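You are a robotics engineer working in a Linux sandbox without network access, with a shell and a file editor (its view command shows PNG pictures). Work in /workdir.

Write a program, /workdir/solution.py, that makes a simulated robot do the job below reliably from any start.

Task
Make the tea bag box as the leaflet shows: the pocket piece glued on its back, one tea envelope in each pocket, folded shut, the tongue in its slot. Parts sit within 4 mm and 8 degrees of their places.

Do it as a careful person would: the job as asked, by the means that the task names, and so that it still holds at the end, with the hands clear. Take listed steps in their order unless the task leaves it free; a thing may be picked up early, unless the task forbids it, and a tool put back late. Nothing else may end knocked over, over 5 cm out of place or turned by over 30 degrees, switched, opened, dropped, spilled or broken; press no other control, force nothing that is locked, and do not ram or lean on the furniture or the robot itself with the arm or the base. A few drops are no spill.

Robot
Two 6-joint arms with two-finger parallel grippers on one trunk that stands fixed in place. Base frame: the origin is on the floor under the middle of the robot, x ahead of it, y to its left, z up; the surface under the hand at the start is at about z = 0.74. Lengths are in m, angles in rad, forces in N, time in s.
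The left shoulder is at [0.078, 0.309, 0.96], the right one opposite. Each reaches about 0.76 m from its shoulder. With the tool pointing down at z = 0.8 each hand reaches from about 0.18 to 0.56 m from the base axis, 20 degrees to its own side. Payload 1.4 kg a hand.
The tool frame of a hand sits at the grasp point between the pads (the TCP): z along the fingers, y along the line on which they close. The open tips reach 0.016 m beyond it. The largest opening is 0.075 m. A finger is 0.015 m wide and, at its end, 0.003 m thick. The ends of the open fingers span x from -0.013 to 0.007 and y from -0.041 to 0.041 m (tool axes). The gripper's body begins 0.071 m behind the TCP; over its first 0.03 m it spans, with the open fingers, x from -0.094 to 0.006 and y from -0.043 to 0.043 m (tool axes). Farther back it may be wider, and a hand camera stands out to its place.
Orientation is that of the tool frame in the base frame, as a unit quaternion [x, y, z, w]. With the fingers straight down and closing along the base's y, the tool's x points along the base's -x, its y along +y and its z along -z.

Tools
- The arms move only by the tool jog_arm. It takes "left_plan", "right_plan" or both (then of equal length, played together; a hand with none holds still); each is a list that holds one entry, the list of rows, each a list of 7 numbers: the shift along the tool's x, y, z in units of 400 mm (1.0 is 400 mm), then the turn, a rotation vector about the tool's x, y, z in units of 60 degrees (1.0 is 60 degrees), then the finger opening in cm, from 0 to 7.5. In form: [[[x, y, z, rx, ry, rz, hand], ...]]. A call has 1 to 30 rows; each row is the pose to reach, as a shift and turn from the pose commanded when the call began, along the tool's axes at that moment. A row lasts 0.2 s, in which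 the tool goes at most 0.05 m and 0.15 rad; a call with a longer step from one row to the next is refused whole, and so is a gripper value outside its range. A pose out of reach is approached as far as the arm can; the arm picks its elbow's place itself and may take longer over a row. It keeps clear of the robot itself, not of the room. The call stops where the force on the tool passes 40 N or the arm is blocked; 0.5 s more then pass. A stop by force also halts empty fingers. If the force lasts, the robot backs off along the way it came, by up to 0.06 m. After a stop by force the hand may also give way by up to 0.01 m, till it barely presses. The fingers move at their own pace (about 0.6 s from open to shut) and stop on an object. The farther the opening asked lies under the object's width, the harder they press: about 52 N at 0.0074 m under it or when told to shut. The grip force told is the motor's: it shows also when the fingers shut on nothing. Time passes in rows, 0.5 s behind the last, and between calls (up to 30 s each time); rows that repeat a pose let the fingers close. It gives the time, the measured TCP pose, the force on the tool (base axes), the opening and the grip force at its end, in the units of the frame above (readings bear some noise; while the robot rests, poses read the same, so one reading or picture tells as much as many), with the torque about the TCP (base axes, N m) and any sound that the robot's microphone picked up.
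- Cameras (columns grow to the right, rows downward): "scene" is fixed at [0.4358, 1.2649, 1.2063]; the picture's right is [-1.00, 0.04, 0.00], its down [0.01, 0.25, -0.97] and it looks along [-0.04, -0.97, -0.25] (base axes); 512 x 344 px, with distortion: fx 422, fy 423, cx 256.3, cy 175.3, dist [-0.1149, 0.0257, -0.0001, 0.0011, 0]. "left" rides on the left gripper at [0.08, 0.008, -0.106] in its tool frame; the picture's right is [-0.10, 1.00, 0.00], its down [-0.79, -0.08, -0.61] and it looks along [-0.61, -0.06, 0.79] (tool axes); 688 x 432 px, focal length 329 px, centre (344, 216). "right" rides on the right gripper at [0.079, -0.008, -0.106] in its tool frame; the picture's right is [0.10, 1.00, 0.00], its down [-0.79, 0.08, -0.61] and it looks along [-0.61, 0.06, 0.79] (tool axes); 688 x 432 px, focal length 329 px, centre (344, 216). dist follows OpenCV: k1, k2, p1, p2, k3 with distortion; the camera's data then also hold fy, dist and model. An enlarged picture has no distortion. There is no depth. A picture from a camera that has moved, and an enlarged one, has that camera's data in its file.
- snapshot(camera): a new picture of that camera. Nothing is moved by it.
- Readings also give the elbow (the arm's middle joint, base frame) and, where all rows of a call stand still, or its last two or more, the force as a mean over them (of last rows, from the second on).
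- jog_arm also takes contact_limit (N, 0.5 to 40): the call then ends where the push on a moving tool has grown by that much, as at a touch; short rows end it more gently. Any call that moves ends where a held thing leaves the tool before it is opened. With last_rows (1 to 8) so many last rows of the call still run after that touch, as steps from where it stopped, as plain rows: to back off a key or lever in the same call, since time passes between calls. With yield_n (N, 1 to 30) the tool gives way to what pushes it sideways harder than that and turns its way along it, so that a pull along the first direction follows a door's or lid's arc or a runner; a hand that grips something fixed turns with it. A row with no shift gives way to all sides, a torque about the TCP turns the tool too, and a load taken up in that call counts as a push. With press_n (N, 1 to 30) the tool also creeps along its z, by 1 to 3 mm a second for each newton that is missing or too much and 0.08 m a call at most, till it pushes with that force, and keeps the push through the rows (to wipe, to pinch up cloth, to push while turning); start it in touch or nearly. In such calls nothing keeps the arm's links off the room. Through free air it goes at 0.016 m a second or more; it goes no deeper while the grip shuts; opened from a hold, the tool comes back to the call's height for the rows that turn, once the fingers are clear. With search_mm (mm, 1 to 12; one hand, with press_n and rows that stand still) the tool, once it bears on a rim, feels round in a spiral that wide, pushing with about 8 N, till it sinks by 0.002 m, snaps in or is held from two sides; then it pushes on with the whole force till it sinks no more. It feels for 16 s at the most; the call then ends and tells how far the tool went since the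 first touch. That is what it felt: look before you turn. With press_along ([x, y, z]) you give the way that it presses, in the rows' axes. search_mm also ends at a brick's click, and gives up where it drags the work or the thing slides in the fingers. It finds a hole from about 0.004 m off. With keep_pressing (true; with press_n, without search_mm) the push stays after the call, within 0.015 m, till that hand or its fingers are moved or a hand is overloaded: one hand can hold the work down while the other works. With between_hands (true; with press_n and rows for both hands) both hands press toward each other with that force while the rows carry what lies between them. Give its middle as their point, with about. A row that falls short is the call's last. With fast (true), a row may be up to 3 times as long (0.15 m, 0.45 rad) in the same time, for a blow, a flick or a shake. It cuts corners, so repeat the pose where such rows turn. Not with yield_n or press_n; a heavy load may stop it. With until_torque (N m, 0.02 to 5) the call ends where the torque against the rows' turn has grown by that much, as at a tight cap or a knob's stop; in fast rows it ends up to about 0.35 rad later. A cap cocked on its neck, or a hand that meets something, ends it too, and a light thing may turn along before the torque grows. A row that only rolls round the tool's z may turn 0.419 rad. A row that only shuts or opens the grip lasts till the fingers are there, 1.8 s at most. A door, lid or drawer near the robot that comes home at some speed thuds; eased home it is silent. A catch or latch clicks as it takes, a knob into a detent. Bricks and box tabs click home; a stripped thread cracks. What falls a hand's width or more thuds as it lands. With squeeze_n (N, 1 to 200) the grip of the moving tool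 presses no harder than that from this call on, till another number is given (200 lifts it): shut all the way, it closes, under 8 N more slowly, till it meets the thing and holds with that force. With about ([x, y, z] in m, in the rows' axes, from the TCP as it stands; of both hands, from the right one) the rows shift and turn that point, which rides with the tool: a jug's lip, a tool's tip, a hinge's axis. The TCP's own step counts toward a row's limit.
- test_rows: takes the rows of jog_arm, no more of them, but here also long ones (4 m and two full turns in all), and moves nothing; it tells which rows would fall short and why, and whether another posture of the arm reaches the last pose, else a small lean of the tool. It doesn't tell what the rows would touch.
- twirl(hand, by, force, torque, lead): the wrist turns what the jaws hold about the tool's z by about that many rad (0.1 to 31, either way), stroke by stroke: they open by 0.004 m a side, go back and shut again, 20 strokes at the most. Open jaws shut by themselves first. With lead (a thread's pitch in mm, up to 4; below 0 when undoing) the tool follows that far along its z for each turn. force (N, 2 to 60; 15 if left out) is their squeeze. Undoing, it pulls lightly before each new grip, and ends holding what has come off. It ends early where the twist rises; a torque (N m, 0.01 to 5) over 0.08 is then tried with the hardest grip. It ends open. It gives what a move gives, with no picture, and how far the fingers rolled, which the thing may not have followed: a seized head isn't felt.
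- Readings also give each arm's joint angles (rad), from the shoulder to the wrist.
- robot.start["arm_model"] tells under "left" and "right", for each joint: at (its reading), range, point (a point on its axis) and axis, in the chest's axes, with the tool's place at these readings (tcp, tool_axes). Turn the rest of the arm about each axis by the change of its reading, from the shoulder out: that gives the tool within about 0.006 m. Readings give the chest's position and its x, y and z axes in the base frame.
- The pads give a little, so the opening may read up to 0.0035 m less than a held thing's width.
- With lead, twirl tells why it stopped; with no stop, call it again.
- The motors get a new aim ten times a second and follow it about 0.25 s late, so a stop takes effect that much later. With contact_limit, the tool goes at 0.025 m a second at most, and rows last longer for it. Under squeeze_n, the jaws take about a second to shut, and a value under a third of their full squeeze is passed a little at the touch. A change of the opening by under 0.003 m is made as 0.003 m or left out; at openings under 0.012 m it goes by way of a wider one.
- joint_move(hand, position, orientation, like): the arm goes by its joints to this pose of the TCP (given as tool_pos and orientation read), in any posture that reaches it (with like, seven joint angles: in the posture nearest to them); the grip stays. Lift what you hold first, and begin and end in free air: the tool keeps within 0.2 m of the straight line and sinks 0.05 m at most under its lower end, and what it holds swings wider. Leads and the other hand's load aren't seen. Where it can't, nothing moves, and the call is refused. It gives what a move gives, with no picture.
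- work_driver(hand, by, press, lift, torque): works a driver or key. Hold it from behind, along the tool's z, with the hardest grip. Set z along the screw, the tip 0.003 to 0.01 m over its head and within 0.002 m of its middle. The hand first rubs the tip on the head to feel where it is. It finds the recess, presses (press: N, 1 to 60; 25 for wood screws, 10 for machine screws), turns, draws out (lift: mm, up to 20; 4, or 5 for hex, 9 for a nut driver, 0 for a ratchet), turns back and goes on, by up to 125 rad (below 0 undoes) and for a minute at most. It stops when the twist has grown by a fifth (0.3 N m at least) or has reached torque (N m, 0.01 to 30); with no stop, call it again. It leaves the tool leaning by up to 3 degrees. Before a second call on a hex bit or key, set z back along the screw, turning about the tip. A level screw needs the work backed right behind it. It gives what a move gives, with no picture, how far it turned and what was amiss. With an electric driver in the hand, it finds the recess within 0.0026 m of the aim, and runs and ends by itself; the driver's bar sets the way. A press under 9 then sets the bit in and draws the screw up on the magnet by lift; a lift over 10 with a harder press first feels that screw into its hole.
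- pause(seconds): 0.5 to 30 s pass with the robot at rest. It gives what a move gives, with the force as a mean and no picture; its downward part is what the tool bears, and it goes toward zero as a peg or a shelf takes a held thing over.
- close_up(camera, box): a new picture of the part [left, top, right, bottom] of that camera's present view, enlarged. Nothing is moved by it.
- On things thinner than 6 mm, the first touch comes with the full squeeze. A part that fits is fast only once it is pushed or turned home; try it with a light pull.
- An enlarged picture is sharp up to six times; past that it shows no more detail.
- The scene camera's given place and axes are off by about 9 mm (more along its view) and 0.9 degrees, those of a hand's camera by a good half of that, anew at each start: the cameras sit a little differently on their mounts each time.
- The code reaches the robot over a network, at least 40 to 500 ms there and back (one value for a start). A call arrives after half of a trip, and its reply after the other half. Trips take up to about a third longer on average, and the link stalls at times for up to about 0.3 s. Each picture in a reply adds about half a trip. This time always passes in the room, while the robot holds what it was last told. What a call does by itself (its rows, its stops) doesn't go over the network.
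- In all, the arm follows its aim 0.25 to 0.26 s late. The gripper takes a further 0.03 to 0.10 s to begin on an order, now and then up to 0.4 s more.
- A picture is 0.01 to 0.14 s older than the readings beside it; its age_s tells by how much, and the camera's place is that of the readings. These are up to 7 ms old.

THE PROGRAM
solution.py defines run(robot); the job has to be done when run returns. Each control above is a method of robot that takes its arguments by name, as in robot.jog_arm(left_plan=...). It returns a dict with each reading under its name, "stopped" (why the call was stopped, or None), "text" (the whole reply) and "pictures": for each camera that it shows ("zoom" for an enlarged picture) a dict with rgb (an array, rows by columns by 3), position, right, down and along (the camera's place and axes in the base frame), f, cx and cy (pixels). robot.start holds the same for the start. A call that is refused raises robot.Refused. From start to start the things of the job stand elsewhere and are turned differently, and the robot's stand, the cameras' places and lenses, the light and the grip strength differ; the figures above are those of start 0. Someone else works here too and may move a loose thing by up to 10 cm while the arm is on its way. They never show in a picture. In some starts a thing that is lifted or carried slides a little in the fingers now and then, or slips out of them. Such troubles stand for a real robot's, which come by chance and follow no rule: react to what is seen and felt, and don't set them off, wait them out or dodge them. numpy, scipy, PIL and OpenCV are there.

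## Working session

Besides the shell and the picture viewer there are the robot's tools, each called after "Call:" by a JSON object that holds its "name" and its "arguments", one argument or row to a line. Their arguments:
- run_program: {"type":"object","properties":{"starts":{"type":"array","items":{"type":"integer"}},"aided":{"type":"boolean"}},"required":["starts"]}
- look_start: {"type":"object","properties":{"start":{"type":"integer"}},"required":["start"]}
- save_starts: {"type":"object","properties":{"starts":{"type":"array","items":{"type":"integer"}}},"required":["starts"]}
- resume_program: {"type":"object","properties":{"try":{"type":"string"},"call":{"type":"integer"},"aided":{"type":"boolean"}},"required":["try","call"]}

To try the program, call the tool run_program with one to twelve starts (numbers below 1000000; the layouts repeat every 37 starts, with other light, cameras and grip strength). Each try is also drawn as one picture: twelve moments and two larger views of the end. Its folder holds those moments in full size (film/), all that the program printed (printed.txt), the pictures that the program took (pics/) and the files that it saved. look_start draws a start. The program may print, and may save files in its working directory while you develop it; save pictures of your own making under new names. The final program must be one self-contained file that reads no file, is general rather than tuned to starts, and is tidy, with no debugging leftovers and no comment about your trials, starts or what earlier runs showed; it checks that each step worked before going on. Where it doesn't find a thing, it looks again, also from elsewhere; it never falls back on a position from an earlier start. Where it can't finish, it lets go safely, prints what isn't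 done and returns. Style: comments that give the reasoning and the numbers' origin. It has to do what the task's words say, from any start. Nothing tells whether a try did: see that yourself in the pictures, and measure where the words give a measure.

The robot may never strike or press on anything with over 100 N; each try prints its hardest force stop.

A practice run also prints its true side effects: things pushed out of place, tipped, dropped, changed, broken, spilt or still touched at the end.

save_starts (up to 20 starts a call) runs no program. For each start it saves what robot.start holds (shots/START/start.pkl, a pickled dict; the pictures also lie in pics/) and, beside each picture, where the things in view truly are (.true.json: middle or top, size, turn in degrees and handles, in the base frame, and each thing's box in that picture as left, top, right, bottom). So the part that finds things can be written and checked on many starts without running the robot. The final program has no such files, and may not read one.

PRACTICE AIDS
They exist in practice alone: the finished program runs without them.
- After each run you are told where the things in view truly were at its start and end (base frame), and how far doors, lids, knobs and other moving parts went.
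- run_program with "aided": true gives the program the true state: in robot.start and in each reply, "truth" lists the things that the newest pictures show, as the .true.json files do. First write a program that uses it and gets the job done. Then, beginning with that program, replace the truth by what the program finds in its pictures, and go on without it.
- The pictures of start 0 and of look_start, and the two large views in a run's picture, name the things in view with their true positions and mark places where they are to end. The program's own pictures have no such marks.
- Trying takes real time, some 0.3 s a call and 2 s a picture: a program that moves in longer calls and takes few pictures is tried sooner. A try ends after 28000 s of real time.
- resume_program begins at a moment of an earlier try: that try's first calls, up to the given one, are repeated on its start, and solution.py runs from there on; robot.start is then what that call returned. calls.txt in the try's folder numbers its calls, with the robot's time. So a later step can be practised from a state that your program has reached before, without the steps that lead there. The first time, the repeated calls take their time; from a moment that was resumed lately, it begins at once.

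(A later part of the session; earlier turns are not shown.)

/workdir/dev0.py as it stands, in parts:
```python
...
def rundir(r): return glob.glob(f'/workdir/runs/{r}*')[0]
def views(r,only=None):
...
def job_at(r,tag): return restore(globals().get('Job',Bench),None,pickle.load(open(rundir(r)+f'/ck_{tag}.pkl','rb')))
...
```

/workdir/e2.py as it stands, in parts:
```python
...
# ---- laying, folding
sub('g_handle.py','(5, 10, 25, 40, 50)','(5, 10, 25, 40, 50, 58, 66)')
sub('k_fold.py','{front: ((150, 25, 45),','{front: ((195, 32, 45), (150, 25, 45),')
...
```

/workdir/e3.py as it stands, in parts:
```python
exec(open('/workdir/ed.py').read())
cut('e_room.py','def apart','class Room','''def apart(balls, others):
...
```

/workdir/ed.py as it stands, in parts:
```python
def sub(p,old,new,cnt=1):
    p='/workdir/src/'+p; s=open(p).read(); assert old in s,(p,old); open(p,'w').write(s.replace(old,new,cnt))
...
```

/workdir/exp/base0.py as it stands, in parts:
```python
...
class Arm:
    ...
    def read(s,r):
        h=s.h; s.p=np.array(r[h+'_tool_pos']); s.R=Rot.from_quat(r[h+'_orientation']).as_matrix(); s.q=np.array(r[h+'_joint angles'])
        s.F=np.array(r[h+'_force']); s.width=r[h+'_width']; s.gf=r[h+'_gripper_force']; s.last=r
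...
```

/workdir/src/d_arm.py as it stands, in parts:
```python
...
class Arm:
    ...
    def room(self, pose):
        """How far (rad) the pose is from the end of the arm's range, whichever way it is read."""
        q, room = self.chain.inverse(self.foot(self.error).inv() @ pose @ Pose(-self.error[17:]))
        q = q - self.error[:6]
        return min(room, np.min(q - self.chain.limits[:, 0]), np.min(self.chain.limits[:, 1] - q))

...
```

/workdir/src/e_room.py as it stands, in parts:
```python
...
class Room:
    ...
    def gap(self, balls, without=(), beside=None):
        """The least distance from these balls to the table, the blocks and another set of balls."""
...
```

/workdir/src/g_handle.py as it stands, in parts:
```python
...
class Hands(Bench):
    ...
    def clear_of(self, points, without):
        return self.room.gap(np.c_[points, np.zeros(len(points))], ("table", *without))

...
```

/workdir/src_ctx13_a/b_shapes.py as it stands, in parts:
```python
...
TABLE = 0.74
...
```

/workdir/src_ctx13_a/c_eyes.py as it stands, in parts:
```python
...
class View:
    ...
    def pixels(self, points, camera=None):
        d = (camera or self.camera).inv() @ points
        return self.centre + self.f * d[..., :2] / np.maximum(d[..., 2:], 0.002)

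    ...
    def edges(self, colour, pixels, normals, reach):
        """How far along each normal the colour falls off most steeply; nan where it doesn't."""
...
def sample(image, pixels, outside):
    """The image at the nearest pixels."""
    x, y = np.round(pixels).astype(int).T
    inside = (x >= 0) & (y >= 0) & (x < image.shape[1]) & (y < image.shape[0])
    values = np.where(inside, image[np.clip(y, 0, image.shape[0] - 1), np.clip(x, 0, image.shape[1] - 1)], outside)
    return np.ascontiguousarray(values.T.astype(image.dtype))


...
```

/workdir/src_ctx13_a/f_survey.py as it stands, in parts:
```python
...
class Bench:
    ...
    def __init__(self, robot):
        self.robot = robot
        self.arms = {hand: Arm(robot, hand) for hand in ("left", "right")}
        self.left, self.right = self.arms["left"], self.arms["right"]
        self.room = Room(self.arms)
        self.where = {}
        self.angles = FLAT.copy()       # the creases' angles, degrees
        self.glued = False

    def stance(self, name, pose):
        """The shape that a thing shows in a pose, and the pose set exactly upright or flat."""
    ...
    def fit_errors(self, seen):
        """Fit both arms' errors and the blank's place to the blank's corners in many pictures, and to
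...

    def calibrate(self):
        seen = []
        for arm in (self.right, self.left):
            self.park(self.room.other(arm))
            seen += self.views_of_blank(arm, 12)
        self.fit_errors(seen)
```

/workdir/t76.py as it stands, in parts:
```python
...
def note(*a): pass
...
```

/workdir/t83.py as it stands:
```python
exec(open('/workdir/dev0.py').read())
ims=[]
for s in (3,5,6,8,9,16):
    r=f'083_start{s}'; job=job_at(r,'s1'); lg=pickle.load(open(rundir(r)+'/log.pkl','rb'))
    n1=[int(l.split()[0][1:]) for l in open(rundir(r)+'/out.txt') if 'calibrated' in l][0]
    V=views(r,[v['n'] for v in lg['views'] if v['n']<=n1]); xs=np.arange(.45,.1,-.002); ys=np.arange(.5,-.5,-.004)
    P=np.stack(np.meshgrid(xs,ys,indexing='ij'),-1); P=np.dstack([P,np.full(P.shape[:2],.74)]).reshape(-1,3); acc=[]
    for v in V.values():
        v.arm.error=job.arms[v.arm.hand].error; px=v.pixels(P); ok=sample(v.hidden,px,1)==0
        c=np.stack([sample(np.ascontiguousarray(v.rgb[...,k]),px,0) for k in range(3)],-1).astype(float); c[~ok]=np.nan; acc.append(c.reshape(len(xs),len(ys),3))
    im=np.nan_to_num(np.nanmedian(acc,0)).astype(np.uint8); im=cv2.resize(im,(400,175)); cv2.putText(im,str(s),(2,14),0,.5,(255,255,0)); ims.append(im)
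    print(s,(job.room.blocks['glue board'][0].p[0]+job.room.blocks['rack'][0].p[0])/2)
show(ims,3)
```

```bash
cd /workdir && cat devkit.py | head -80 && for s in 3 5 8 9; do echo == $s; grep -E "drop |bead|dots|DONE|PIECE OFFSET|TROUBLE|line up|home" runs/083_start$s*/out.txt | cut -c1-150 | awk '{print}' | grep -vE "line up" | head -40 | grep -E "bead|dots|DONE (lay|spread|set)|PIECE|TROUBLE"; done
```

```text
# ---------------- DEV HARNESS ----------------
import pickle,base64,zlib,traceback,sys,time
np.set_printoptions(precision=2,suppress=True,linewidth=200)
_out=open('out.txt','w'); _R=[None]
def note(*a):
    r=_R[0]; print('#%d t%.0f'%(r.n,r.t),*[(' '.join(str(x).split()) if isinstance(x,np.ndarray) else round(float(x),4) if isinstance(x,(float,np.floating)) else x) for x in a],file=_out,flush=True)
class Log:
    def __init__(s,robot,n=0):
        s.r=robot; s.start=robot.start; s.Refused=robot.Refused; s.log=[]; s.n=n; s.t=robot.start.get('time',0); s.truth=robot.start.get('truth'); s.pics=0
    def __getattr__(s,name):
        def f(**kw):
            s.n+=1; r=getattr(s.r,name)(**kw); s.t=r.get('time',s.t)
            if r.get('truth'): s.truth=r['truth']
            ex=[l for l in r['text'].split('\n') if not l.startswith(('time','left','right','chest','taken','stops so far')) and 'times; it has' not in l or 'out of reach' in l]
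            if ex: note('   !!',ex)
            s.log.append((s.n,name,kw,{k:v for k,v in r.items() if k not in('pictures','text')})); return r
        return f
def things():
    T=_R[0].truth or []; return T['things'] if isinstance(T,dict) else T
def tr(*names):
    return ' '.join(t['name'].split()[-1]+'='+(str(t['now']) if 'now' in t else '%s/%s/%s'%(np.array(t['centre'])*1000,t.get('yaw'),t.get('tilt'))) for t in things() if any(t['name'].endswith(n) for n in names))
HING=('box','bottom','front','top','flap','tongue')
def enc(o):
    if isinstance(o,Pose): return ('POSE',o.p,o.R)
    if isinstance(o,dict): return {k:enc(v) for k,v in o.items()}
    if isinstance(o,(list,tuple)): return type(o)(enc(v) for v in o)
    return o
def dec(o):
    if isinstance(o,tuple) and len(o)==3 and isinstance(o[0],str) and o[0]=='POSE': return Pose(o[1],o[2])
    if isinstance(o,dict): return {k:dec(v) for k,v in o.items()}
    if isinstance(o,(list,tuple)): return type(o)(dec(v) for v in o)
    return o
def armstate(a): return enc({k:v for k,v in vars(a).items() if k not in('robot','chain')})
def ck(job,tag):
    st=dict(n=_R[0].n,t=_R[0].t,model=job.model_,arms={h:armstate(a) for h,a in job.arms.items()},blocks=enc(job.room.blocks),
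            job=enc({k:v for k,v in vars(job).items() if k not in('robot','arms','left','right','room','model_','pictured')}))
    pickle.dump(st,open(f'ck_{tag}.pkl','wb')); note('== checkpoint',tag)
def restore(cls,robot,st):
    job=cls.__new__(cls); job.robot=robot; job.arms={}; job.model_=st['model']
    for h in('left','right'):
        a=job.arms[h]=Arm.__new__(Arm); a.robot=robot; a.chain=Chain(st['model'],h); vars(a).update(dec(st['arms'][h]))
    job.left,job.right=job.arms['left'],job.arms['right']; job.room=Room(job.arms); job.room.blocks=dec(st['blocks']); vars(job).update(dec(st['job'])); job.pictured={}; return job
_views=[]
_vinit=View.__init__
def _vi(s,arm,picture,whole=None):
    _vinit(s,arm,picture,whole); _views.append(dict(n=_R[0].n,zoom=whole is not None,hand=arm.hand,arm=armstate(arm),pos=list(picture['position']),truth=_R[0].truth))
if 'OFFLINE' not in globals(): View.__init__=_vi
def scene(tag,p,w=70):
    robot=_R[0]; c=JOB[0].model_['scene']; d=np.array(p)-c['position']; z=d@c['along']; W,H=c['size']
    u=c['cx']+c['f']*(d@c['right'])/z; v=c['cy']+c['f']*(d@c['down'])/z; hh=w*H/W
    u=np.clip(u,w,W-w); v=np.clip(v,hh,H-hh)
    robot.close_up(camera='scene',box=[int(u-w),int(v-hh),int(u+w),int(v+hh)]); note(tag,tr(*HING))
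JOB=[None]
def run(robot):
    cls=globals().get('Job',Bench)
    if CHECKPOINT:
        st=pickle.loads(zlib.decompress(base64.b64decode(CHECKPOINT))); robot=_R[0]=Log(robot,st['n']); robot.t=st['t']; job=restore(cls,robot,st)
    else:
        robot=_R[0]=Log(robot); job=cls(robot); c=robot.start['pictures']['scene']
        job.model_={k:robot.start[k] for k in('arm_model','chest position','chest axes')}
        job.model_['scene']={**{k:v for k,v in c.items() if k!='rgb'},'size':c['rgb'].shape[1::-1]}
    JOB[0]=job
    try: main(job)
    except Exception: note('CRASH',traceback.format_exc())
    finally: note('end cpu',time.process_time()); pickle.dump({'model':job.model_,'log':robot.log,'views':_views},open('log.pkl','wb'))
def topview(job,arm=None):
    arm=arm or job.left; box=job.where['box']; c=box@vec(-82,0,0); ahead=heading(c-arm.chain.base)
    poses=[facing(c,pointing(ahead+y,p),d) for d in(.2,.23) for p in(-20,-10,0,10,20) for y in(0,20,-20,40,-40,60,-60,80,-80)]
    poses=sorted(poses,key=lambda p:np.linalg.norm((box.inv()@(p@arm.mount()).p-vec(-100,0,200))*(1,.6,.5)))
    job.room.travel(arm,first_good(poses,lambda p:job.room.ease(arm,[p]),'topview')); view=job.look(arm)
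    z=job.enlarge(view, box@(np.array([(u,v,0) for u in(-127,-40) for v in(-42,42)])*MM))
    b,s=locate([view],BOX,'card',box,(.003,.003,.003,.02,.02,.02)); z.hide(b@PIECE.points,None,3); b,s=locate([z],BLANK,'card',b,(.003,.003,.003,.02,.02,.02),(12,8,5,3,2)); o=[]
    for vs in (range(-35,-25),range(25,35)):
        us=np.arange(-48,-41,.05); px=z.pixels(b@(np.array([[(u,y,1.2) for u in us] for y in vs]).reshape(-1,3)*MM))
        g=gaussian_filter1d(map_coordinates(z.rgb[...,0].astype(float),[px[:,1],px[:,0]],order=1).reshape(len(vs),-1).mean(0),2,order=1); o+=[us[np.argmax(g)]+44.5,g.max()]
    note('PIECE OFFSET',round(s,2),'cam',b.inv()@view.camera.p/MM,'u',(o[0]+o[2])/2,'yaw',np.degrees((o[0]-o[2])/60),np.array(o[1::2]))
def edge(job,down=0):
    arm=job.left; view=job.look(arm); job.gauge_blank(view); b=job.where['box']; P=arm.pose@job.held['piece'][1]; o=[]
    h=1.2+(0 if down else (b.inv()@P@vec(-44.5,0,0))[2]/MM)
== 3
#172 t262 DONE lay the pocket piece ready box=[497.  48. 741.]/-164.0/0 piece=[308. 192. 758.]/-146.0/0 envelope=[ 573. -210.  782.]/-97.0/90 envelope
#218 t323   bead 4.5268 [ 3. -1.2 -1.3]
#246 t354   bead 3.3428 [ 2. -0.6 -0.8]
#284 t402   dots [0.96 1. 0. 0. 0. ]
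#284 t402 DONE spread the glue box=[497.  48. 741.]/-164.0/0 piece=[308. 192. 758.]/-146.0/0 envelope=[ 573. -210.  782.]/-97.0/90 envelope=[ 395. -18
#354 t485 PIECE OFFSET aimed [0.21 0.81 6.72] camera end 0.1189 dropped ([-0.4  0.8  0.1] mm, [-0. -0.  0.] deg)
#354 t485 DONE set the pocket piece on the back box=[497.  48. 741.]/-164.0/0 piece=[497.  48. 759.]/-164.0/0 envelope=[ 573. -210.  782.]/-97.0/90 en
== 5
#152 t236 DONE lay the pocket piece ready box=[425.  23. 741.]/-64.0/0 piece=[290. 169. 758.]/168.0/0 envelope=[ 514. -203.  782.]/-80.0/90 envelope=[
#199 t292   bead 3.8476 [ 2.3 -1.6 -0.4]
#224 t318   bead 3.0671 [ 3.5 -1.9 -1.2]
#263 t362   dots [1. 1. 0. 0. 0.]
#263 t362 DONE spread the glue box=[425.  23. 741.]/-64.0/0 piece=[290. 169. 758.]/168.0/0 envelope=[ 514. -203.  782.]/-80.0/90 envelope=[ 337. -236.
#333 t437 PIECE OFFSET aimed [0. 0.54 7.84] camera end 0.1129 dropped ([ 0.3  0.5 -0.4] mm, [-0.  -0.2  0.4] deg)
#333 t437 DONE set the pocket piece on the back box=[425.  23. 741.]/-64.0/0 piece=[425.  23. 759.]/-64.0/0 envelope=[ 514. -203.  782.]/-80.0/90 enve
== 8
#163 t252 DONE lay the pocket piece ready box=[347. -15. 741.]/42.0/0 piece=[397. 129. 758.]/134.0/0 envelope=[ 466. -256.  782.]/-88.0/90 envelope=[ 
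#201 t300   bead 5.7679 [-1.3 2.2 -0.3]
#229 t328   bead 4.3078 [-1.3 2.4 -0.2]
#262 t366   dots [1. 1. 0. 0. 0.]
#262 t366 DONE spread the glue box=[347. -15. 741.]/42.0/0 piece=[397. 129. 758.]/134.0/0 envelope=[ 466. -256.  782.]/-88.0/90 envelope=[ 286. -262. 
#330 t437 PIECE OFFSET aimed [0.02 0.38 7.34] camera end -0.0849 dropped ([0.2 0.4 0.2] mm, [-0.  -0.1  0.1] deg)
#330 t437 DONE set the pocket piece on the back box=[347. -15. 741.]/42.0/0 piece=[348. -15. 759.]/42.0/0 envelope=[ 466. -256.  782.]/-88.0/90 envelo
== 9
#223 t298 DONE lay the pocket piece ready box=[ 359. -128.  741.]/-81.0/0 piece=[387.  77. 758.]/152.0/0 envelope=[ 475. -322.  782.]/-82.0/90 envelop
#288 t362   bead 3.6176 [ 2.5 -1.7 -1.2]
#313 t385   bead 3.6704 [ 3.7 -3. -1. ]
#352 t424   dots [0.96 1. 0. 0. 0. ]
#352 t424 DONE spread the glue box=[ 359. -128.  741.]/-81.0/0 piece=[387.  77. 758.]/152.0/0 envelope=[ 475. -322.  782.]/-82.0/90 envelope=[ 296. -3
#470 t546 TROUBLE set the pocket piece on the back the piece is not to be made out from the side box=[ 359. -128.  741.]/-81.0/0 piece=[ 332. -132.  7
#654 t730 PIECE OFFSET aimed [-0.06 -0.54 5.44] camera end 0.1164 dropped ([ 0.4 -0.5 -0.3] mm, [ 0.  -0.3 -0.1] deg)
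#654 t730 DONE set the pocket piece on the back box=[ 359. -128.  741.]/-81.0/0 piece=[ 359. -127.  759.]/-81.0/0 envelope=[ 475. -322.  782.]/-82.0/9
#675 t763 TROUBLE put the green envelope in the box is not to be made out in the hand box=[ 359. -128.  741.]/-81.0/0 piece=[328. -59. 783.]/157.0/2 e
#683 t772 TROUBLE put the green envelope in the box is not to be made out in the hand box=[ 359. -128.  741.]/-81.0/0 piece=[359. -67. 781.]/171.0/1 e
#691 t781 TROUBLE put the green envelope in the box is not to be made out in the hand box=[ 359. -128.  741.]/-81.0/0 piece=[362. -68. 784.]/172.0/1 e
#699 t791 TROUBLE put the green envelope in the box is not to be made out in the hand box=[ 359. -128.  741.]/-81.0/0 piece=[362. -67. 783.]/172.0/1 e
#707 t800 TROUBLE put the green envelope in the box is not to be made out in the hand box=[ 359. -128.  741.]/-81.0/0 piece=[363. -68. 784.]/172.0/1 e
```

```bash
cd /workdir && cat src/j_fill.py && cat src/c_eyes.py | sed -n 1,140p
```

```text
# ------------------------------------------------------------------------------------------------
# Steps 3 to 5: an envelope goes into each pocket.
# ------------------------------------------------------------------------------------------------
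# In the rack an envelope is taken by its side edges from the label's side. Held so, the fingers would
# reach under it, so it is laid down and taken again at its tail, by the fingers' lowest corner.
RACK_GRIPS = [grip_at(vec(-3, 0, 9), vec(-22, 0, 0), 180, pitch - 90) for pitch in (40, 35, 30, 25, 18, 10, 0, -8)]
TAIL_GRIP = grip_at(TOE, vec(-30, 0, -2.2), 0, 36)
FLAT_GRIPS = [grip_at(TOE, vec(-8 if yaw == 0 else 8, 0, -2.2), yaw, pitch) for pitch in (10, 25, 0) for yaw in (0, 180)]


def entering(pocket, u, lift, dip):
    """An envelope's pose in the box's frame: the lower edge of its nose at u, lift (mm) over the
    pocket's floor, and its nose down by dip degrees."""
    R = about(Y, dip)
    return Pose(vec(u, 0, LEDGES[pocket][1] + lift) - R @ vec(34, 0, -2.5), R)


def way_in(pocket):
    """Aslant onto the ledge before the pocket's mouth, which forgives 3 mm along the way, and along the
    floor, until the fingers are 2 mm from the side walls."""
    mouth = MOUTHS[pocket]
    return [entering(pocket, mouth - 12, 6.8, 9), entering(pocket, mouth + 2, -0.5, 9),
            entering(pocket, mouth + 6, 0, 7), entering(pocket, (9, 10.5, 13)[pocket], 0.8, 5)]


class Filler(Carrier):
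    def filling_ease(self, box):
        return self.room.ease(self.right, [box @ way_in(k)[i] @ TAIL_GRIP for k in (0, 2) for i in (0, -1)], ("box", "table"), 0.075)

    def present_box(self):
        """Leave the box with its mouths toward the right hand and its top wing raised by about 12 degrees."""
        tilt = 0 if self.angles[TOP] > 8 else 32
        if not tilt and self.filling_ease(self.where["box"]) > 0.4:
            return
        places = sorted(self.places(self.filling_ease, [(0, 110)]),
                        key=lambda p: np.linalg.norm(p.p[:2] - (0.34, self.middle)) + abs(p.yaw - 70) / 600)
        pose = self.take_box_to([[p, tipped(p, TOP, tilt)] for p in places])[0]
        arm = self.arms[self.held["box"][0]]
        if tilt:
            self.tip_box(pose, TOP, tilt)
        self.set_down(pose)
        self.measure_creases(self.close_look(arm, "box"))
        self.park(self.left)

    def fill(self, name):
        if name not in self.held:
            self.present_box()
        self.lay_ready(name, (self.where["box"] @ vec(-60, -110, 0))[:2], self.right, [TAIL_GRIP], RACK_GRIPS, FLAT_GRIPS)
        self.present_box()
        self.take(self.right, name, [TAIL_GRIP])
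        self.check_held(name)
        self.insert(name)

    def over_roof(self, view, name):
        """Whether an envelope's colour shows on its pocket's roof, beside the notch."""
        pocket = ORDER.index(name)
        roof = np.array([vec(MOUTHS[pocket] + 3.5, side * v, ROOFS[pocket]) for v in range(20, 25) for side in (-1, 1)])
        share = sample(view.mask(name), view.pixels(self.where["box"] @ roof), 0).mean()
        note("  roof", name, share)  # DEV
        return share > 0.5

    def push_in(self, name, way):
        """The box is light and is pushed along by up to 10 mm, so the envelope is moved on until a picture shows it inside."""
        arm = self.right
        arm.creep(*(self.tool_for(name, self.where["box"] @ pose) for pose in way), step=0.003)
        for _ in range(3):
            view = self.look(arm)
            past = self.past(view, name)
            self.put("box", max((locate([past], BOX, "card", self.where["box"] @ Pose(vec(u, 0, 0)), UNMOVED, points=self.whole("box"))
                                 for u in (0, 5, 10)), key=lambda entry: entry[1])[0])
            self.sight(past, "box")
            depth = (self.where["box"].inv() @ arm.pose @ self.held[name][1] @ vec(34, 0, 0))[0] / MM - MOUTHS[ORDER.index(name)]
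            note("  depth", depth, tr("envelope", "box"))  # DEV
            if self.over_roof(view, name):
                break
            if depth > 6:
                return
            arm.creep(self.tool_for(name, self.where["box"] @ way[-1]), step=0.003)
        raise Trouble(f"the {name} envelope has not gone into its pocket")

    def insert(self, name):
        """The side walls leave the envelope 3 mm on either side, so it is lined up while it is over them."""
        arm, pocket = self.right, ORDER.index(name)
        way, held = way_in(pocket), self.held[name][1]
        self.hover(name, "box", lambda: self.where["box"] @ way[0], (((37 - LEDGES[pocket][1]) * MM, 0.0013), (0.0, 0.002)))
        note(tr("envelope", "box"))  # DEV
        if np.linalg.norm(self.held[name][1].minus(held)[3:]) > 0.2:
            raise Trouble(f"the {name} envelope has turned in the fingers")
        try:
            self.push_in(name, way)
        except Trouble:
            arm.creep(*(self.tool_for(name, self.where["box"] @ pose) for pose in way[-2::-1]), step=0.008)
            raise
        self.let_go(name, None)
        note(tr("envelope", "box"))  # DEV


# ------------------------------------------------------------------------------------------------
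# Seeing. Each thing is told from the table by a ratio of colours, which shadows and exposure leave
# alone, and is located by fitting its model's outline to the edges of that ratio.
# ------------------------------------------------------------------------------------------------
# A colour is log(R/G), log(B/G) and -log(G), less the table's. In the first two, card lies near
# (0.14, 0.23) and up to (0.6, 0.1) in its own shade, the envelopes near (-0.6, -0.1), (0, -0.6) and
# (0.1, 0.7), and white near (-0.3, 0.3). For each tint: weights that give 1 about halfway from the
# table, and bounds on the first two.
TINTS = {"card": ((3.7, 3.7, 0), (-0.03, -1), (2, 0.45)), "green": ((-3, 0, 0), (-2, -0.45), (0, 0.15)),
         "yellow": ((0, -3.3, 0), (-0.3, -2), (0.2, 0)), "purple": ((0, 2.4, 0), (-0.08, 0.47), (0.45, 2)),
         "white": ((-2.7, 2.7, 0), (-2, 0.1), (-0.1, 1)), "pale": ((-1.2, 5.5, 0), (-2, 0.1), (0, 1)),
         "dark": ((0, 0, 1.1), (-2, -2), (2, 2))}
TINTS["face"] = TINTS["card"]       # but its edges are sought where it darkens: the card's cut edges are nearly black


class View:
    """A hand camera's picture with the joint readings and the finger opening that go with it. An enlarged
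    picture takes the table's colour from the whole one."""

    def __init__(self, arm, picture, whole=None):
        self.arm, self.q, self.opening = arm, arm.q, arm.width
        self.rgb = np.asarray(picture["rgb"])
        # Pixel centres are whole numbers here; the camera's data count from the picture's corner.
        self.f, self.centre = picture["f"], np.array([picture["cx"], picture["cy"]]) - 0.5
        self.hidden, self.zoom = np.zeros(self.rgb.shape[:2], np.uint8), self.f / whole.f if whole else 1
        for part in (finger_points(1, self.opening), finger_points(-1, self.opening), HAND_BODY):
            self.hide(part, arm.mount(), 2)
        smooth = cv2.GaussianBlur(self.rgb.astype(np.float32), (0, 0), 0.7) + 8
        logs = np.log(np.dstack([smooth[..., ::2], np.ones_like(self.hidden)]) / smooth[..., 1:2])
        # The table is what lies near (0.28, -0.34).
        wood = logs[(np.abs(logs[..., :2] - (0.32, -0.36)) < (0.12, 0.15)).all(2) & (self.hidden == 0)]
        self.wood = whole.wood if whole else np.median(wood, 0) if len(wood) > 5000 else np.float32((0.28, -0.34, -4.8))
        self.colours = logs - self.wood
        # The same differences without the logarithm: where two colours blur, these mix evenly.
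        self.linear = (np.exp(self.colours) - 1) * smooth[..., 1:2]
        self.colours *= 1 + np.clip(smooth[..., 1:2] - 125, 0, 60) / 100        # bright parts are paler

    @property
    def camera(self):
        return self.arm.camera(self.q)

    def hide(self, points, camera=None, margin=0):
        """Leave out what lies behind the convex body with these corners, and a margin (px) round it."""
        camera = camera or self.camera
        points = points[(camera.inv() @ points)[:, 2] > 0.005]
        if len(points) > 2:
            corners = np.clip(self.pixels(points, camera), -20000, 20000).astype(np.int32)
            cv2.fillConvexPoly(self.hidden, cv2.convexHull(corners), 1)
            cv2.polylines(self.hidden, [cv2.convexHull(corners)], True, 1, round(2 * margin * self.zoom) + 1)

    def pixels(self, points, camera=None):
        d = (camera or self.camera).inv() @ points
        return self.centre + self.f * d[..., :2] / np.maximum(d[..., 2:], 0.002)

    def rays(self, pixels):
        d = (np.asarray(pixels, float) - self.centre) / self.f
        return np.concatenate([d, np.ones_like(d[..., :1])], -1) @ self.camera.R.T

    def on_level(self, pixels, z):
        """Where the lines of sight through these pixels meet a height."""
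        rays, eye = self.rays(pixels), self.camera.p
        return eye + rays * (z - eye[2]) / np.minimum(rays[..., 2:], -0.02)

    def tint(self, colour):
        return self.colours @ np.float32(TINTS[colour][0])

    def mask(self, colour):
        _, low, high = TINTS[colour]
        within = ((self.colours[..., :2] > low) & (self.colours[..., :2] < high)).all(2)
        within &= (self.rgb.max(2) > 25) | (colour == "dark")
        return ((self.tint(colour) > 1) & within & (self.hidden == 0)).astype(np.uint8)

    def shown(self, points, camera=None):
        """The share of these points that the picture shows, or would show from another place."""
        return np.mean(sample(self.hidden, self.pixels(points, camera), 1) == 0)

    def silhouette(self, shape, points, camera=None, scale=1.0):
        corners = (np.clip(self.pixels(points, camera), -20000, 20000) + 0.5) * scale - 0.5
        corners = np.round(corners * 16).astype(np.int32)
        image = np.zeros([round(n * scale) for n in self.hidden.shape], np.uint8)
        for face in shape.faces:
            cv2.fillConvexPoly(image, corners[face], 1, cv2.LINE_8, 4)
        return image

    def without(self, shape, points, camera=None):
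        """The same view with a thing left out, and 2 px round it."""
        view, margin = copy.copy(self), np.ones((round(4 * self.zoom) + 3,) * 2, np.uint8)
        view.hidden = self.hidden | cv2.dilate(self.silhouette(shape, points, camera), margin)
        return view

    def outline(self, shape, points, camera):
        """Samples of the model's outline, every 3 px: the edges' ends, the share of the way between
        them, the pixels and the outward normals."""
        ends = shape.edges[np.all((camera.inv() @ points)[shape.edges, 2] > 0.02, axis=1)]
        a, b = self.pixels(points, camera)[ends].transpose(1, 0, 2)
        length = np.linalg.norm(b - a, axis=1)
        counts = np.clip(np.round(length / 3), 0, 300).astype(int)
        which = np.repeat(np.arange(len(ends)), counts)
        share = (np.arange(len(which)) - np.repeat(np.cumsum(counts) - counts, counts) + 0.5) / counts[which]
        ends, normals = ends[which], (b - a)[which, ::-1] * (1, -1) / length[which, None]
        pixels = self.pixels(along(points, ends, share), camera)
        keep = sample(self.hidden, pixels, 1) == 0
        ends, share, pixels, normals = ends[keep], share[keep], pixels[keep], normals[keep]
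        # Drawn three times as large, the silhouette tells to half a pixel which edges bound it.
        drawn = self.silhouette(shape, points, camera, 3.0)
        left, right = (sample(drawn, (pixels + s * normals + 0.5) * 3 - 0.5, 1) for s in (0.5, -0.5))
        keep = np.nonzero(left != right)[0]
        keep = keep[np.unique(np.round(pixels[keep] / 2.5), axis=0, return_index=True)[1]]
        return ends[keep], share[keep], pixels[keep], normals[keep] * np.where(left[keep] > 0, -1, 1)[:, None]

    def edges(self, colour, pixels, normals, reach):
        """How far along each normal the colour falls off most steeply; nan where it doesn't."""
        steps = np.arange(-reach - 4, reach + 4.1, 0.5)
        line, rows = pixels[:, None] + steps[:, None] * normals[:, None], np.arange(len(pixels))
        linear = self.linear @ np.float32(TINTS[colour][0]) * np.exp(self.wood[2])
        fall, even = (-2 * gaussian_filter1d(map_coordinates(image, [line[..., 1], line[..., 0]], order=1, mode="nearest"),
                                             1.6, axis=1, order=1)
                      for image in (linear if colour == "face" else np.minimum(self.tint(colour), 2.2), linear))
        fall[cv2.dilate(sample(self.hidden, line, 1), np.ones((1, 7), np.uint8)) > 0] = 0
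        best = 8 + np.argmax((fall * (1 - 0.5 * (steps / (reach + 3)) ** 2))[:, 8:-8], axis=1)
        found = (fall[rows, best] > 0.15) & (fall[rows, best - 1] > 0) & (fall[rows, best + 1] > 0)
        # In the ratios a dark thing seems a pixel smaller all round; the linear colours put that right.
        best += np.argmax(even[rows[:, None], best[:, None] + np.arange(-3, 4)], axis=1) - 3
        a, b, c = (even[rows, best + k] for k in (-1, 0, 1))
        return np.where(found, steps[best] + np.clip(0.25 * (a - c) / np.minimum(a - 2 * b + c, -1e-9), -0.5, 0.5), np.nan)


def fingertips(views):
    """The pixels of the two fingers' apexes (left one first) in pictures taken with one opening. They
    are the topmost points of what is dark in nearly all of them, within 22 px of their given place."""
    red = np.percentile([view.rgb[..., 0] for view in views], 70, axis=0).astype(np.float32)
    red, tips = cv2.GaussianBlur(cv2.resize(red, None, fx=4, fy=4, interpolation=cv2.INTER_CUBIC), (0, 0), 2), []
    for side in (-1, 1):
        guess = views[0].pixels(apex(side, views[0].opening), views[0].arm.given_mount)
        x0, y0 = np.round(4 * (guess - (34, 40))).astype(int)
        patch = red[y0:y0 + 4 * 86, x0:x0 + 4 * 68]
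        dark, light = np.percentile(patch, 2), np.median(patch[:40])
        _, labels, stats, _ = cv2.connectedComponentsWithStats((patch < (dark + light) / 2).astype(np.uint8))
```

```bash
cd /workdir && cp -r src src_ctx15_a && python3 t83.py && ls runs | sed 's/_start/ /' | awk '{a[$2]=a[$2]" "$1} END{for(k in a) print k":"a[k]}' | sort -n | cut -c1-60,200-260 | head -30; ls runs/*/ck_s1.pkl | tr '\n' ' '; sed -n '/^def sample/,/^$/p' src/*.py
```

```text
3 0.4932777685810462
5 0.4400356068381893
6 0.4919951927335531
8 0.35245824283853655
9 0.3885349482442174
16 0.4779336980100879
0: 002 003 004 005 007 008 009 010 011 012 013 014 015 016 0053 054 055 056 057 058 062 063 064 065 066 067 069
1: 068 070 071 072
2: 068 073
3: 023 068 073 079 083
4: 068 073 079
5: 073 079 083
6: 073 074 075 076 077 078 079 080 081 082 083 084 085 086 0
7: 059 060 061 073 079
8: 079 083 091 092 093
9: 019 020 021 022 023 027 028 083
16: 083
17: 059
runs/068_start1/ck_s1.pkl runs/068_start2/ck_s1.pkl runs/068_start3/ck_s1.pkl runs/068_start4/ck_s1.pkl runs/073_start2/ck_s1.pkl runs/073_start3/ck_s1.pkl runs/073_start4/ck_s1.pkl runs/073_start5/ck_s1.pkl runs/073_start6/ck_s1.pkl runs/073_start7/ck_s1.pkl runs/079_start3/ck_s1.pkl runs/079_start4/ck_s1.pkl runs/079_start5/ck_s1.pkl runs/079_start6/ck_s1.pkl runs/079_start7/ck_s1.pkl runs/079_start8/ck_s1.pkl runs/083_start16/ck_s1.pkl runs/083_start3/ck_s1.pkl runs/083_start5/ck_s1.pkl runs/083_start6/ck_s1.pkl runs/083_start8/ck_s1.pkl runs/083_start9/ck_s1.pkl def sample(image, pixels, outside):
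    """The image at the nearest pixels."""
    x, y = np.round(pixels).astype(int).T
    inside = (x >= 0) & (y >= 0) & (x < image.shape[1]) & (y < image.shape[0])
    values = np.where(inside, image[np.clip(y, 0, image.shape[0] - 1), np.clip(x, 0, image.shape[1] - 1)], outside)
    return np.ascontiguousarray(values.T.astype(image.dtype))
/workdir/t83.py:11: RuntimeWarning: All-NaN slice encountered
  im=np.nan_to_num(np.nanmedian(acc,0)).astype(np.uint8); im=cv2.resize(im,(400,175)); cv2.putText(im,str(s),(2,14),0,.5,(255,255,0)); ims.append(im)
```

View /tmp/m.png

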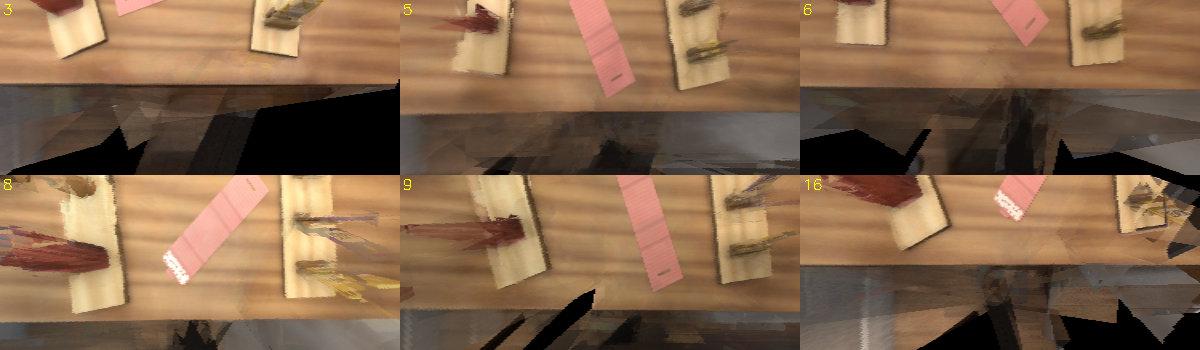

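```bash
cd /workdir && cat > e1.py <<'EOF'
exec(open('/workdir/ed.py').read())
sub('f_survey.py','''    def calibrate(self):
        seen = []''','''    def find_edge(self, views):
        """The table's near edge runs along y, and the floor beyond it is darker and less red than the wood."""
        xs = np.arange(0.1, 0.45, 0.002)
        points = np.stack(np.meshgrid(xs, np.arange(-0.3, 0.3, 0.01), TABLE, indexing="ij"), -1).reshape(-1, 3)
        rise, count = 0, 100
        for view in views:
            red = np.where(view.hidden, np.nan, np.clip(view.colours[..., 0] - view.colours[..., 2], -0.7, -0.1))
            red = sample(red, view.pixels(points), np.nan).reshape(len(xs), -1)
            rise, count = rise + np.nansum(red[4:] - red[:-4], 1), count + np.isfinite(red[4:] + red[:-4]).sum(1)
        self.edge = xs[2 + np.argmax(rise / count)]
        note("  edge", self.edge, np.sort(rise / count)[[-1, -12]])  # DEV

    def calibrate(self):
        seen = []''')
sub('f_survey.py','''        self.fit_errors(seen)
''','''        self.fit_errors(seen)
        self.find_edge([view for view, _ in seen])
''')
sub('g_handle.py','''        return self.room.gap(np.c_[points, np.zeros(len(points))], ("table", *without))''',
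'''        """How far points are from all other things, and from the table's near and right-hand edges."""
        inside = points[:, :2] - (self.edge, self.room.blocks["rack"][0].p[1] - 0.3)
        return min(inside.min(), self.room.gap(np.c_[points, np.zeros(len(points))], ("table", *without)))''')
sub('f_survey.py','''        self.glued = False
''','''        self.glued = False
        self.edge = None                # the x of the table's near edge
''')
EOF
python3 e1.py; cat > t84.py <<'EOF'
exec(open('/workdir/dev0.py').read())
for r in ('083_start3','083_start5','083_start6','083_start8','083_start9','083_start16','079_start4','079_start7','073_start2','068_start1'):
    job=job_at(r,'s1'); lg=pickle.load(open(rundir(r)+'/log.pkl','rb'))
    n1=[int(l.split()[0][1:]) for l in open(rundir(r)+'/out.txt') if 'calibrated' in l][0]
    V=list(views(r,[v['n'] for v in lg['views'] if v['n']<=n1]).values())[2:]
    for v in V: v.arm.error=job.arms[v.arm.hand].error
    t=time.time(); job.find_edge(V); print(r,len(V),time.time()-t,(job.room.blocks['glue board'][0].p[0]+job.room.blocks['rack'][0].p[0])/2-job.edge)
EOF
python3 t84.py; cat t76.py; cat src/k_fold.py | sed -n 1,140p
```

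```text
  edge 0.284 [0.29 0.02]
083_start3 30 0.035393714904785156 0.20927776858104608
  edge 0.228 [0.34 0.02]
083_start5 27 0.03035116195678711 0.2120356068381892
  edge 0.276 [0.3 0.02]
083_start6 33 0.037023305892944336 0.21599519273355294
  edge 0.16 [0.3 0.02]
083_start8 28 0.03725695610046387 0.1924582428385365
  edge 0.182 [0.33 0.02]
083_start9 26 0.03459048271179199 0.20653494824421734
  edge 0.272 [0.35 0.02]
083_start16 25 0.03005814552307129 0.20593369801008776
  edge 0.22 [0.32 0.03]
079_start4 25 0.03503775596618652 0.1972977566072501
  edge 0.148 [0.33 0.03]
079_start7 27 0.032099008560180664 0.17977354147868682
  edge 0.184 [0.35 0.02]
073_start2 25 0.028270721435546875 0.20727320047059108
  edge 0.176 [0.28 0.03]
068_start1 27 0.03277730941772461 0.2093856223542053
exec(open('/workdir/dev0.py').read())
import time
def note(*a): pass
job=job_at('079_start6','s4'); t=time.time(); arm=job.right
w=job.room.way(arm,Pose((0.27,-0.33, 0.98), pointing(0, 10))); print(time.time()-t, arm.q, np.array(w))
w=[arm.q]+w; print([round(apart(np.concatenate(arm.balls(a+(b-a)*s)),job.left.bulk())/MM) for a,b in zip(w,w[1:]) for s in np.linspace(0,1,6)])
for s in range(20):
    job=fake(s); box=job.where['box']
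    g=job.placing_grips(box); o=''
    if g:
        job.put('piece',None); job.held['piece']=('left',g[0].inv())
        job.left.q=job.left.joints_for(box.shifted(Z*.02)@g[0]); job.left.width=.0676; got=[]
        job.room.travel=lambda arm,p: got.append(p)
        job.post_watch(); c=box.inv()@(got[0]@job.right.mount()).p/MM; o=round(np.degrees(np.arctan2(c[0]-15,abs(c[1]))))
    job.put('piece',None); job.glued=True; job.angles[:]=24,0,12,1,0
    for n in ORDER: job.put(n,None)
    P=job.places(job.fold_ease, [(55, 125), (-125, -55)])
    print(s,[PLACING_GRIPS.index(x) for x in g],'skew',o,'fold',len(P),P and (round(float(job.fold_ease(P[0])),2),np.round(P[0].p[:2]/MM),round(P[0].yaw)))


# ------------------------------------------------------------------------------------------------
# Steps 6 to 9: folding. The box lies across the robot, and each hand works on the wing on its own
# side with the tips of its shut fingers, leaning outward so that the two hands keep apart.
# ------------------------------------------------------------------------------------------------
ASIDE = Pose(vec(-11, 0, 0))        # the fingers keep to the far half of the tongue, so that the near half is seen
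SPRUNG = 54         # degrees; where a crease comes to rest after it has been folded square
STRIP = -38         # u of the bare strip of the piece's plate, where a fingertip holds the box down


def leaning(box, point, lean):
    """The tool's pose with TIP at a point of the box's frame, the fingers' ends along the creases,
    the camera toward the robot and the hand leaning toward +u."""
    R = about(Y, lean) @ pointing(-90 * np.sign(box.R[1, 0]))
    return box @ Pose(point - R @ TIP, R)


def resting(box, u, w, lean):
    """The same with the lower edge of the fingers' ends at u and w."""
    return leaning(box, vec(u, 0, w) - about(Y, lean) @ vec(3 * np.sign(lean), 0, 0), lean)


def pushing(box, angles, crease, distance, lean, gap=0.0):
    """The same with the fingers' ends (6 mm thick together) on the outside of the front or the flap,
    at a distance from its crease. While the panel is less steep than the fingers' flank (which
    tapers by 14 degrees), its far edge lies on the flank instead."""
    (u, way), end = CREASES[crease], FRONT_END if crease == FRONT else CREASES[TONGUE][0]
    R = about(Y, -way * max(angles[crease - 1] + angles[crease], 104 - abs(lean)))
    offset = vec(u + way * distance - end, 0, -gap - 3 * abs(R[:, 2] @ about(Y, lean)[:, 0]))
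    return leaning(box, panel_frames(angles)[crease + 1] @ vec(end, 0, -CARD) + R @ offset, lean)


def between(*stations, step=10):
    """Angles on the way through these, at most step degrees apart."""
    way = [np.array(stations[0], float)]
    for station in stations[1:]:
        way += list(np.linspace(way[-1], station, int(np.abs(way[-1] - station).max() / step) + 2)[1:])
    return way


class Folder(Filler):
    def folding_hands(self, box):
        """The hand on the front's side and the one on the top's."""
        return (self.left, self.right) if box.R[1, 0] > 0 else (self.right, self.left)

    def fold_ease(self, box):
        front, top = self.folding_hands(box)
        poses = {front: ((195, 32, 45), (150, 25, 45), (100, 95, 45), (75, 60, 45), (28, 38, 48)),
                 top: ((-160, 55, -50), (-116, 10, -50), (-116, 10, 25), (-104, 2, 22), (-100, 45, 22), (STRIP, 0, -35),
                       (-50, 70, -45), (-25, 50, -26), (-20, 38, 3), (-60, 75, 0))}
        # The more the elbow is stretched, the more the joints' friction makes the hand jerk up and down.
        elbow = top.chain.inverse(leaning(box, vec(-20, 0, 38), 3))[0][2]
        return min(1.5 * elbow - 0.15, *(self.room.ease(
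            arm, [leaning(box, vec(u, 0, w), lean) for u, w, lean in poses[arm]], ("box", "table"), 0.0) for arm in poses))

    def seat_envelopes(self):
        """Tipped steeply over its bottom crease, the box lets the envelopes slide home. Their tails are then
        at u = -24.5, so none of their colours may show on the bare strip behind that."""
        folding = self.places(self.fold_ease, [(55, 125), (-125, -55)])
        pose = self.take_box_to([[p, tipped(p, BOTTOM, 30), tipped(p, BOTTOM, 57)] for p in folding + self.places()])[0]
        self.tip_box(pose, BOTTOM, 57)
        self.set_down(pose)
        view = self.place_for_folding()
        for name, (_, floor) in zip(ORDER, LEDGES):
            shares = [sample(view.mask(name), view.pixels(self.where["box"] @ np.array([vec(u, v, floor + 2.5) for v in range(-20, 21, 2)])), 0).mean() for u in range(-22, -36, -2)]; note("  tail", name, np.array(shares), tr("box", "envelope"))  # DEV
            behind = self.where["box"] @ np.array([vec(-31, v, floor + 2.5) for v in range(-20, 21, 2)])
            if sample(view.mask(name), view.pixels(behind), 0).mean() > 0.4:
                raise Trouble(f"the {name} envelope has not slid home")

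    def place_for_folding(self):
        """See to it that the box lies well for both hands, and take a picture of it from over the strip."""
        if self.fold_ease(self.where["box"]) < 0.7:
            folding = self.places(self.fold_ease, [(55, 125), (-125, -55)])
            if not folding or self.fold_ease(self.where["box"]) < 0.5 * self.fold_ease(folding[0]):
                self.set_down(self.take_box_to([[p] for p in folding])[0])
        arm, holder = self.folding_hands(self.where["box"])
        holder.opening = arm.opening = 0
        self.park(arm)
        self.room.travel(holder, leaning(self.where["box"], vec(STRIP - 10, 0, 75), -35))
        view = self.look(holder)
        self.sight(view, "box")
        self.measure_creases(view)
        return view

    def hold_down(self, arm, u, w, lean, force):
        """Set the shut fingertips on a level part of the box and press."""
        pose = resting(self.where["box"], u, w, lean)
        arm.creep(pose.shifted(Z * 0.004), step=0.012)
        arm.settle()
        if not arm.press(force, 0.012):
            raise Trouble("the fingertips have not met the box")
        note("  holding", arm.hand, (arm.pose.p - pose.p) @ self.where["box"].R / MM, arm.force)  # DEV

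    def sweep(self, arm, crease, *stations):
        """Push a wing through these stations: the angles of its two creases, the fingertips' distance
        from the outer one, and the hand's lean. A wing that has been folded before starts further on."""
        least = (*stations[0][:2], -np.inf, -np.inf)
        for *pair, distance, lean in between(*np.maximum(stations, least)):
            angles = self.angles.copy()
            angles[crease - 1:crease + 1] = pair
            arm.creep(pushing(self.where["box"], angles, crease, distance, lean), step=0.012)
            if DEBUG: self.robot.snapshot(camera=arm.hand); note(np.array(pair), distance, tr(*HING), arm.force)  # DEV

    def fold_front(self):
        """One hand holds the box down. The other comes under the front and pushes the bottom up until
        it meets the piece; it slides down the upright front, folds that over and stays on it."""
        arm, holder = self.folding_hands(self.where["box"])
        self.hold_down(holder, STRIP, 0.8, -35, 3)
        self.measure_creases(self.look(holder), 1)
        box, (bottom, front) = self.where["box"], self.angles[:2]
        start = pushing(box, self.angles - 12 * np.eye(5)[BOTTOM], FRONT, 70, 45)
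        self.room.travel(arm, start.shifted(box.R @ vec(42, 0, 10)))
        arm.creep(start, step=0.02)
        self.sweep(arm, FRONT, (bottom - 12, front, 70, 45), (bottom + 5, front + 2, 70, 45), (90, 8, 70, 45),
                   (90, 12, 22, 45), (90, 58, 20, 45), (90, 78, 20, 48))
        self.hold_down(arm, 28, 38, 48, 4)
        self.angles[:2] = 90, 90
        holder.go(holder.goal @ back(0.07), step=0.01)
        self.measure_creases(self.look(holder), 2)

    def fork(self, lean, gap, top=None):
        """The fingers on either side of the tongue, their ends short of its crease by gap; with top, the
        wing is taken to have that angle."""
        angles = self.angles if top is None else (0, 0, top, 0, 0)
        crease = panel_frames(angles)[FLAP + 1] @ vec(CREASES[TONGUE][0], 0, -CARD / 2)
        return leaning(self.where["box"], crease, lean) @ back(gap * MM)

    def measure_wing(self, arm):
        """From the inner side the tongue stands out against the table. It is small, so it is measured
        in a close-up, starting from several angles."""
        arm.opening = 2
        arm.go(self.fork(15, 45), step=0.015)
        view, box = self.look(arm), self.where["box"]
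        zoom = self.enlarge(view, box @ panel_frames(self.angles)[FLAP + 1] @ np.array([vec(-118, v, 0) for v in (-19, 19)]))
        fits = [locate_box([view, zoom], box, np.r_[self.angles[:TONGUE], guess], UNMOVED, (1, 1, 4, 2, 15)) for guess in (5, 50, 90)]
        box, angles, share = max(fits, key=lambda entry: entry[2])
        note("  wing", *[x for f in fits for x in (np.round(f[1][2:]), f[2])], tr(*HING))  # DEV
        if share < 0.5:
            raise Trouble("the tongue is not to be made out")
```

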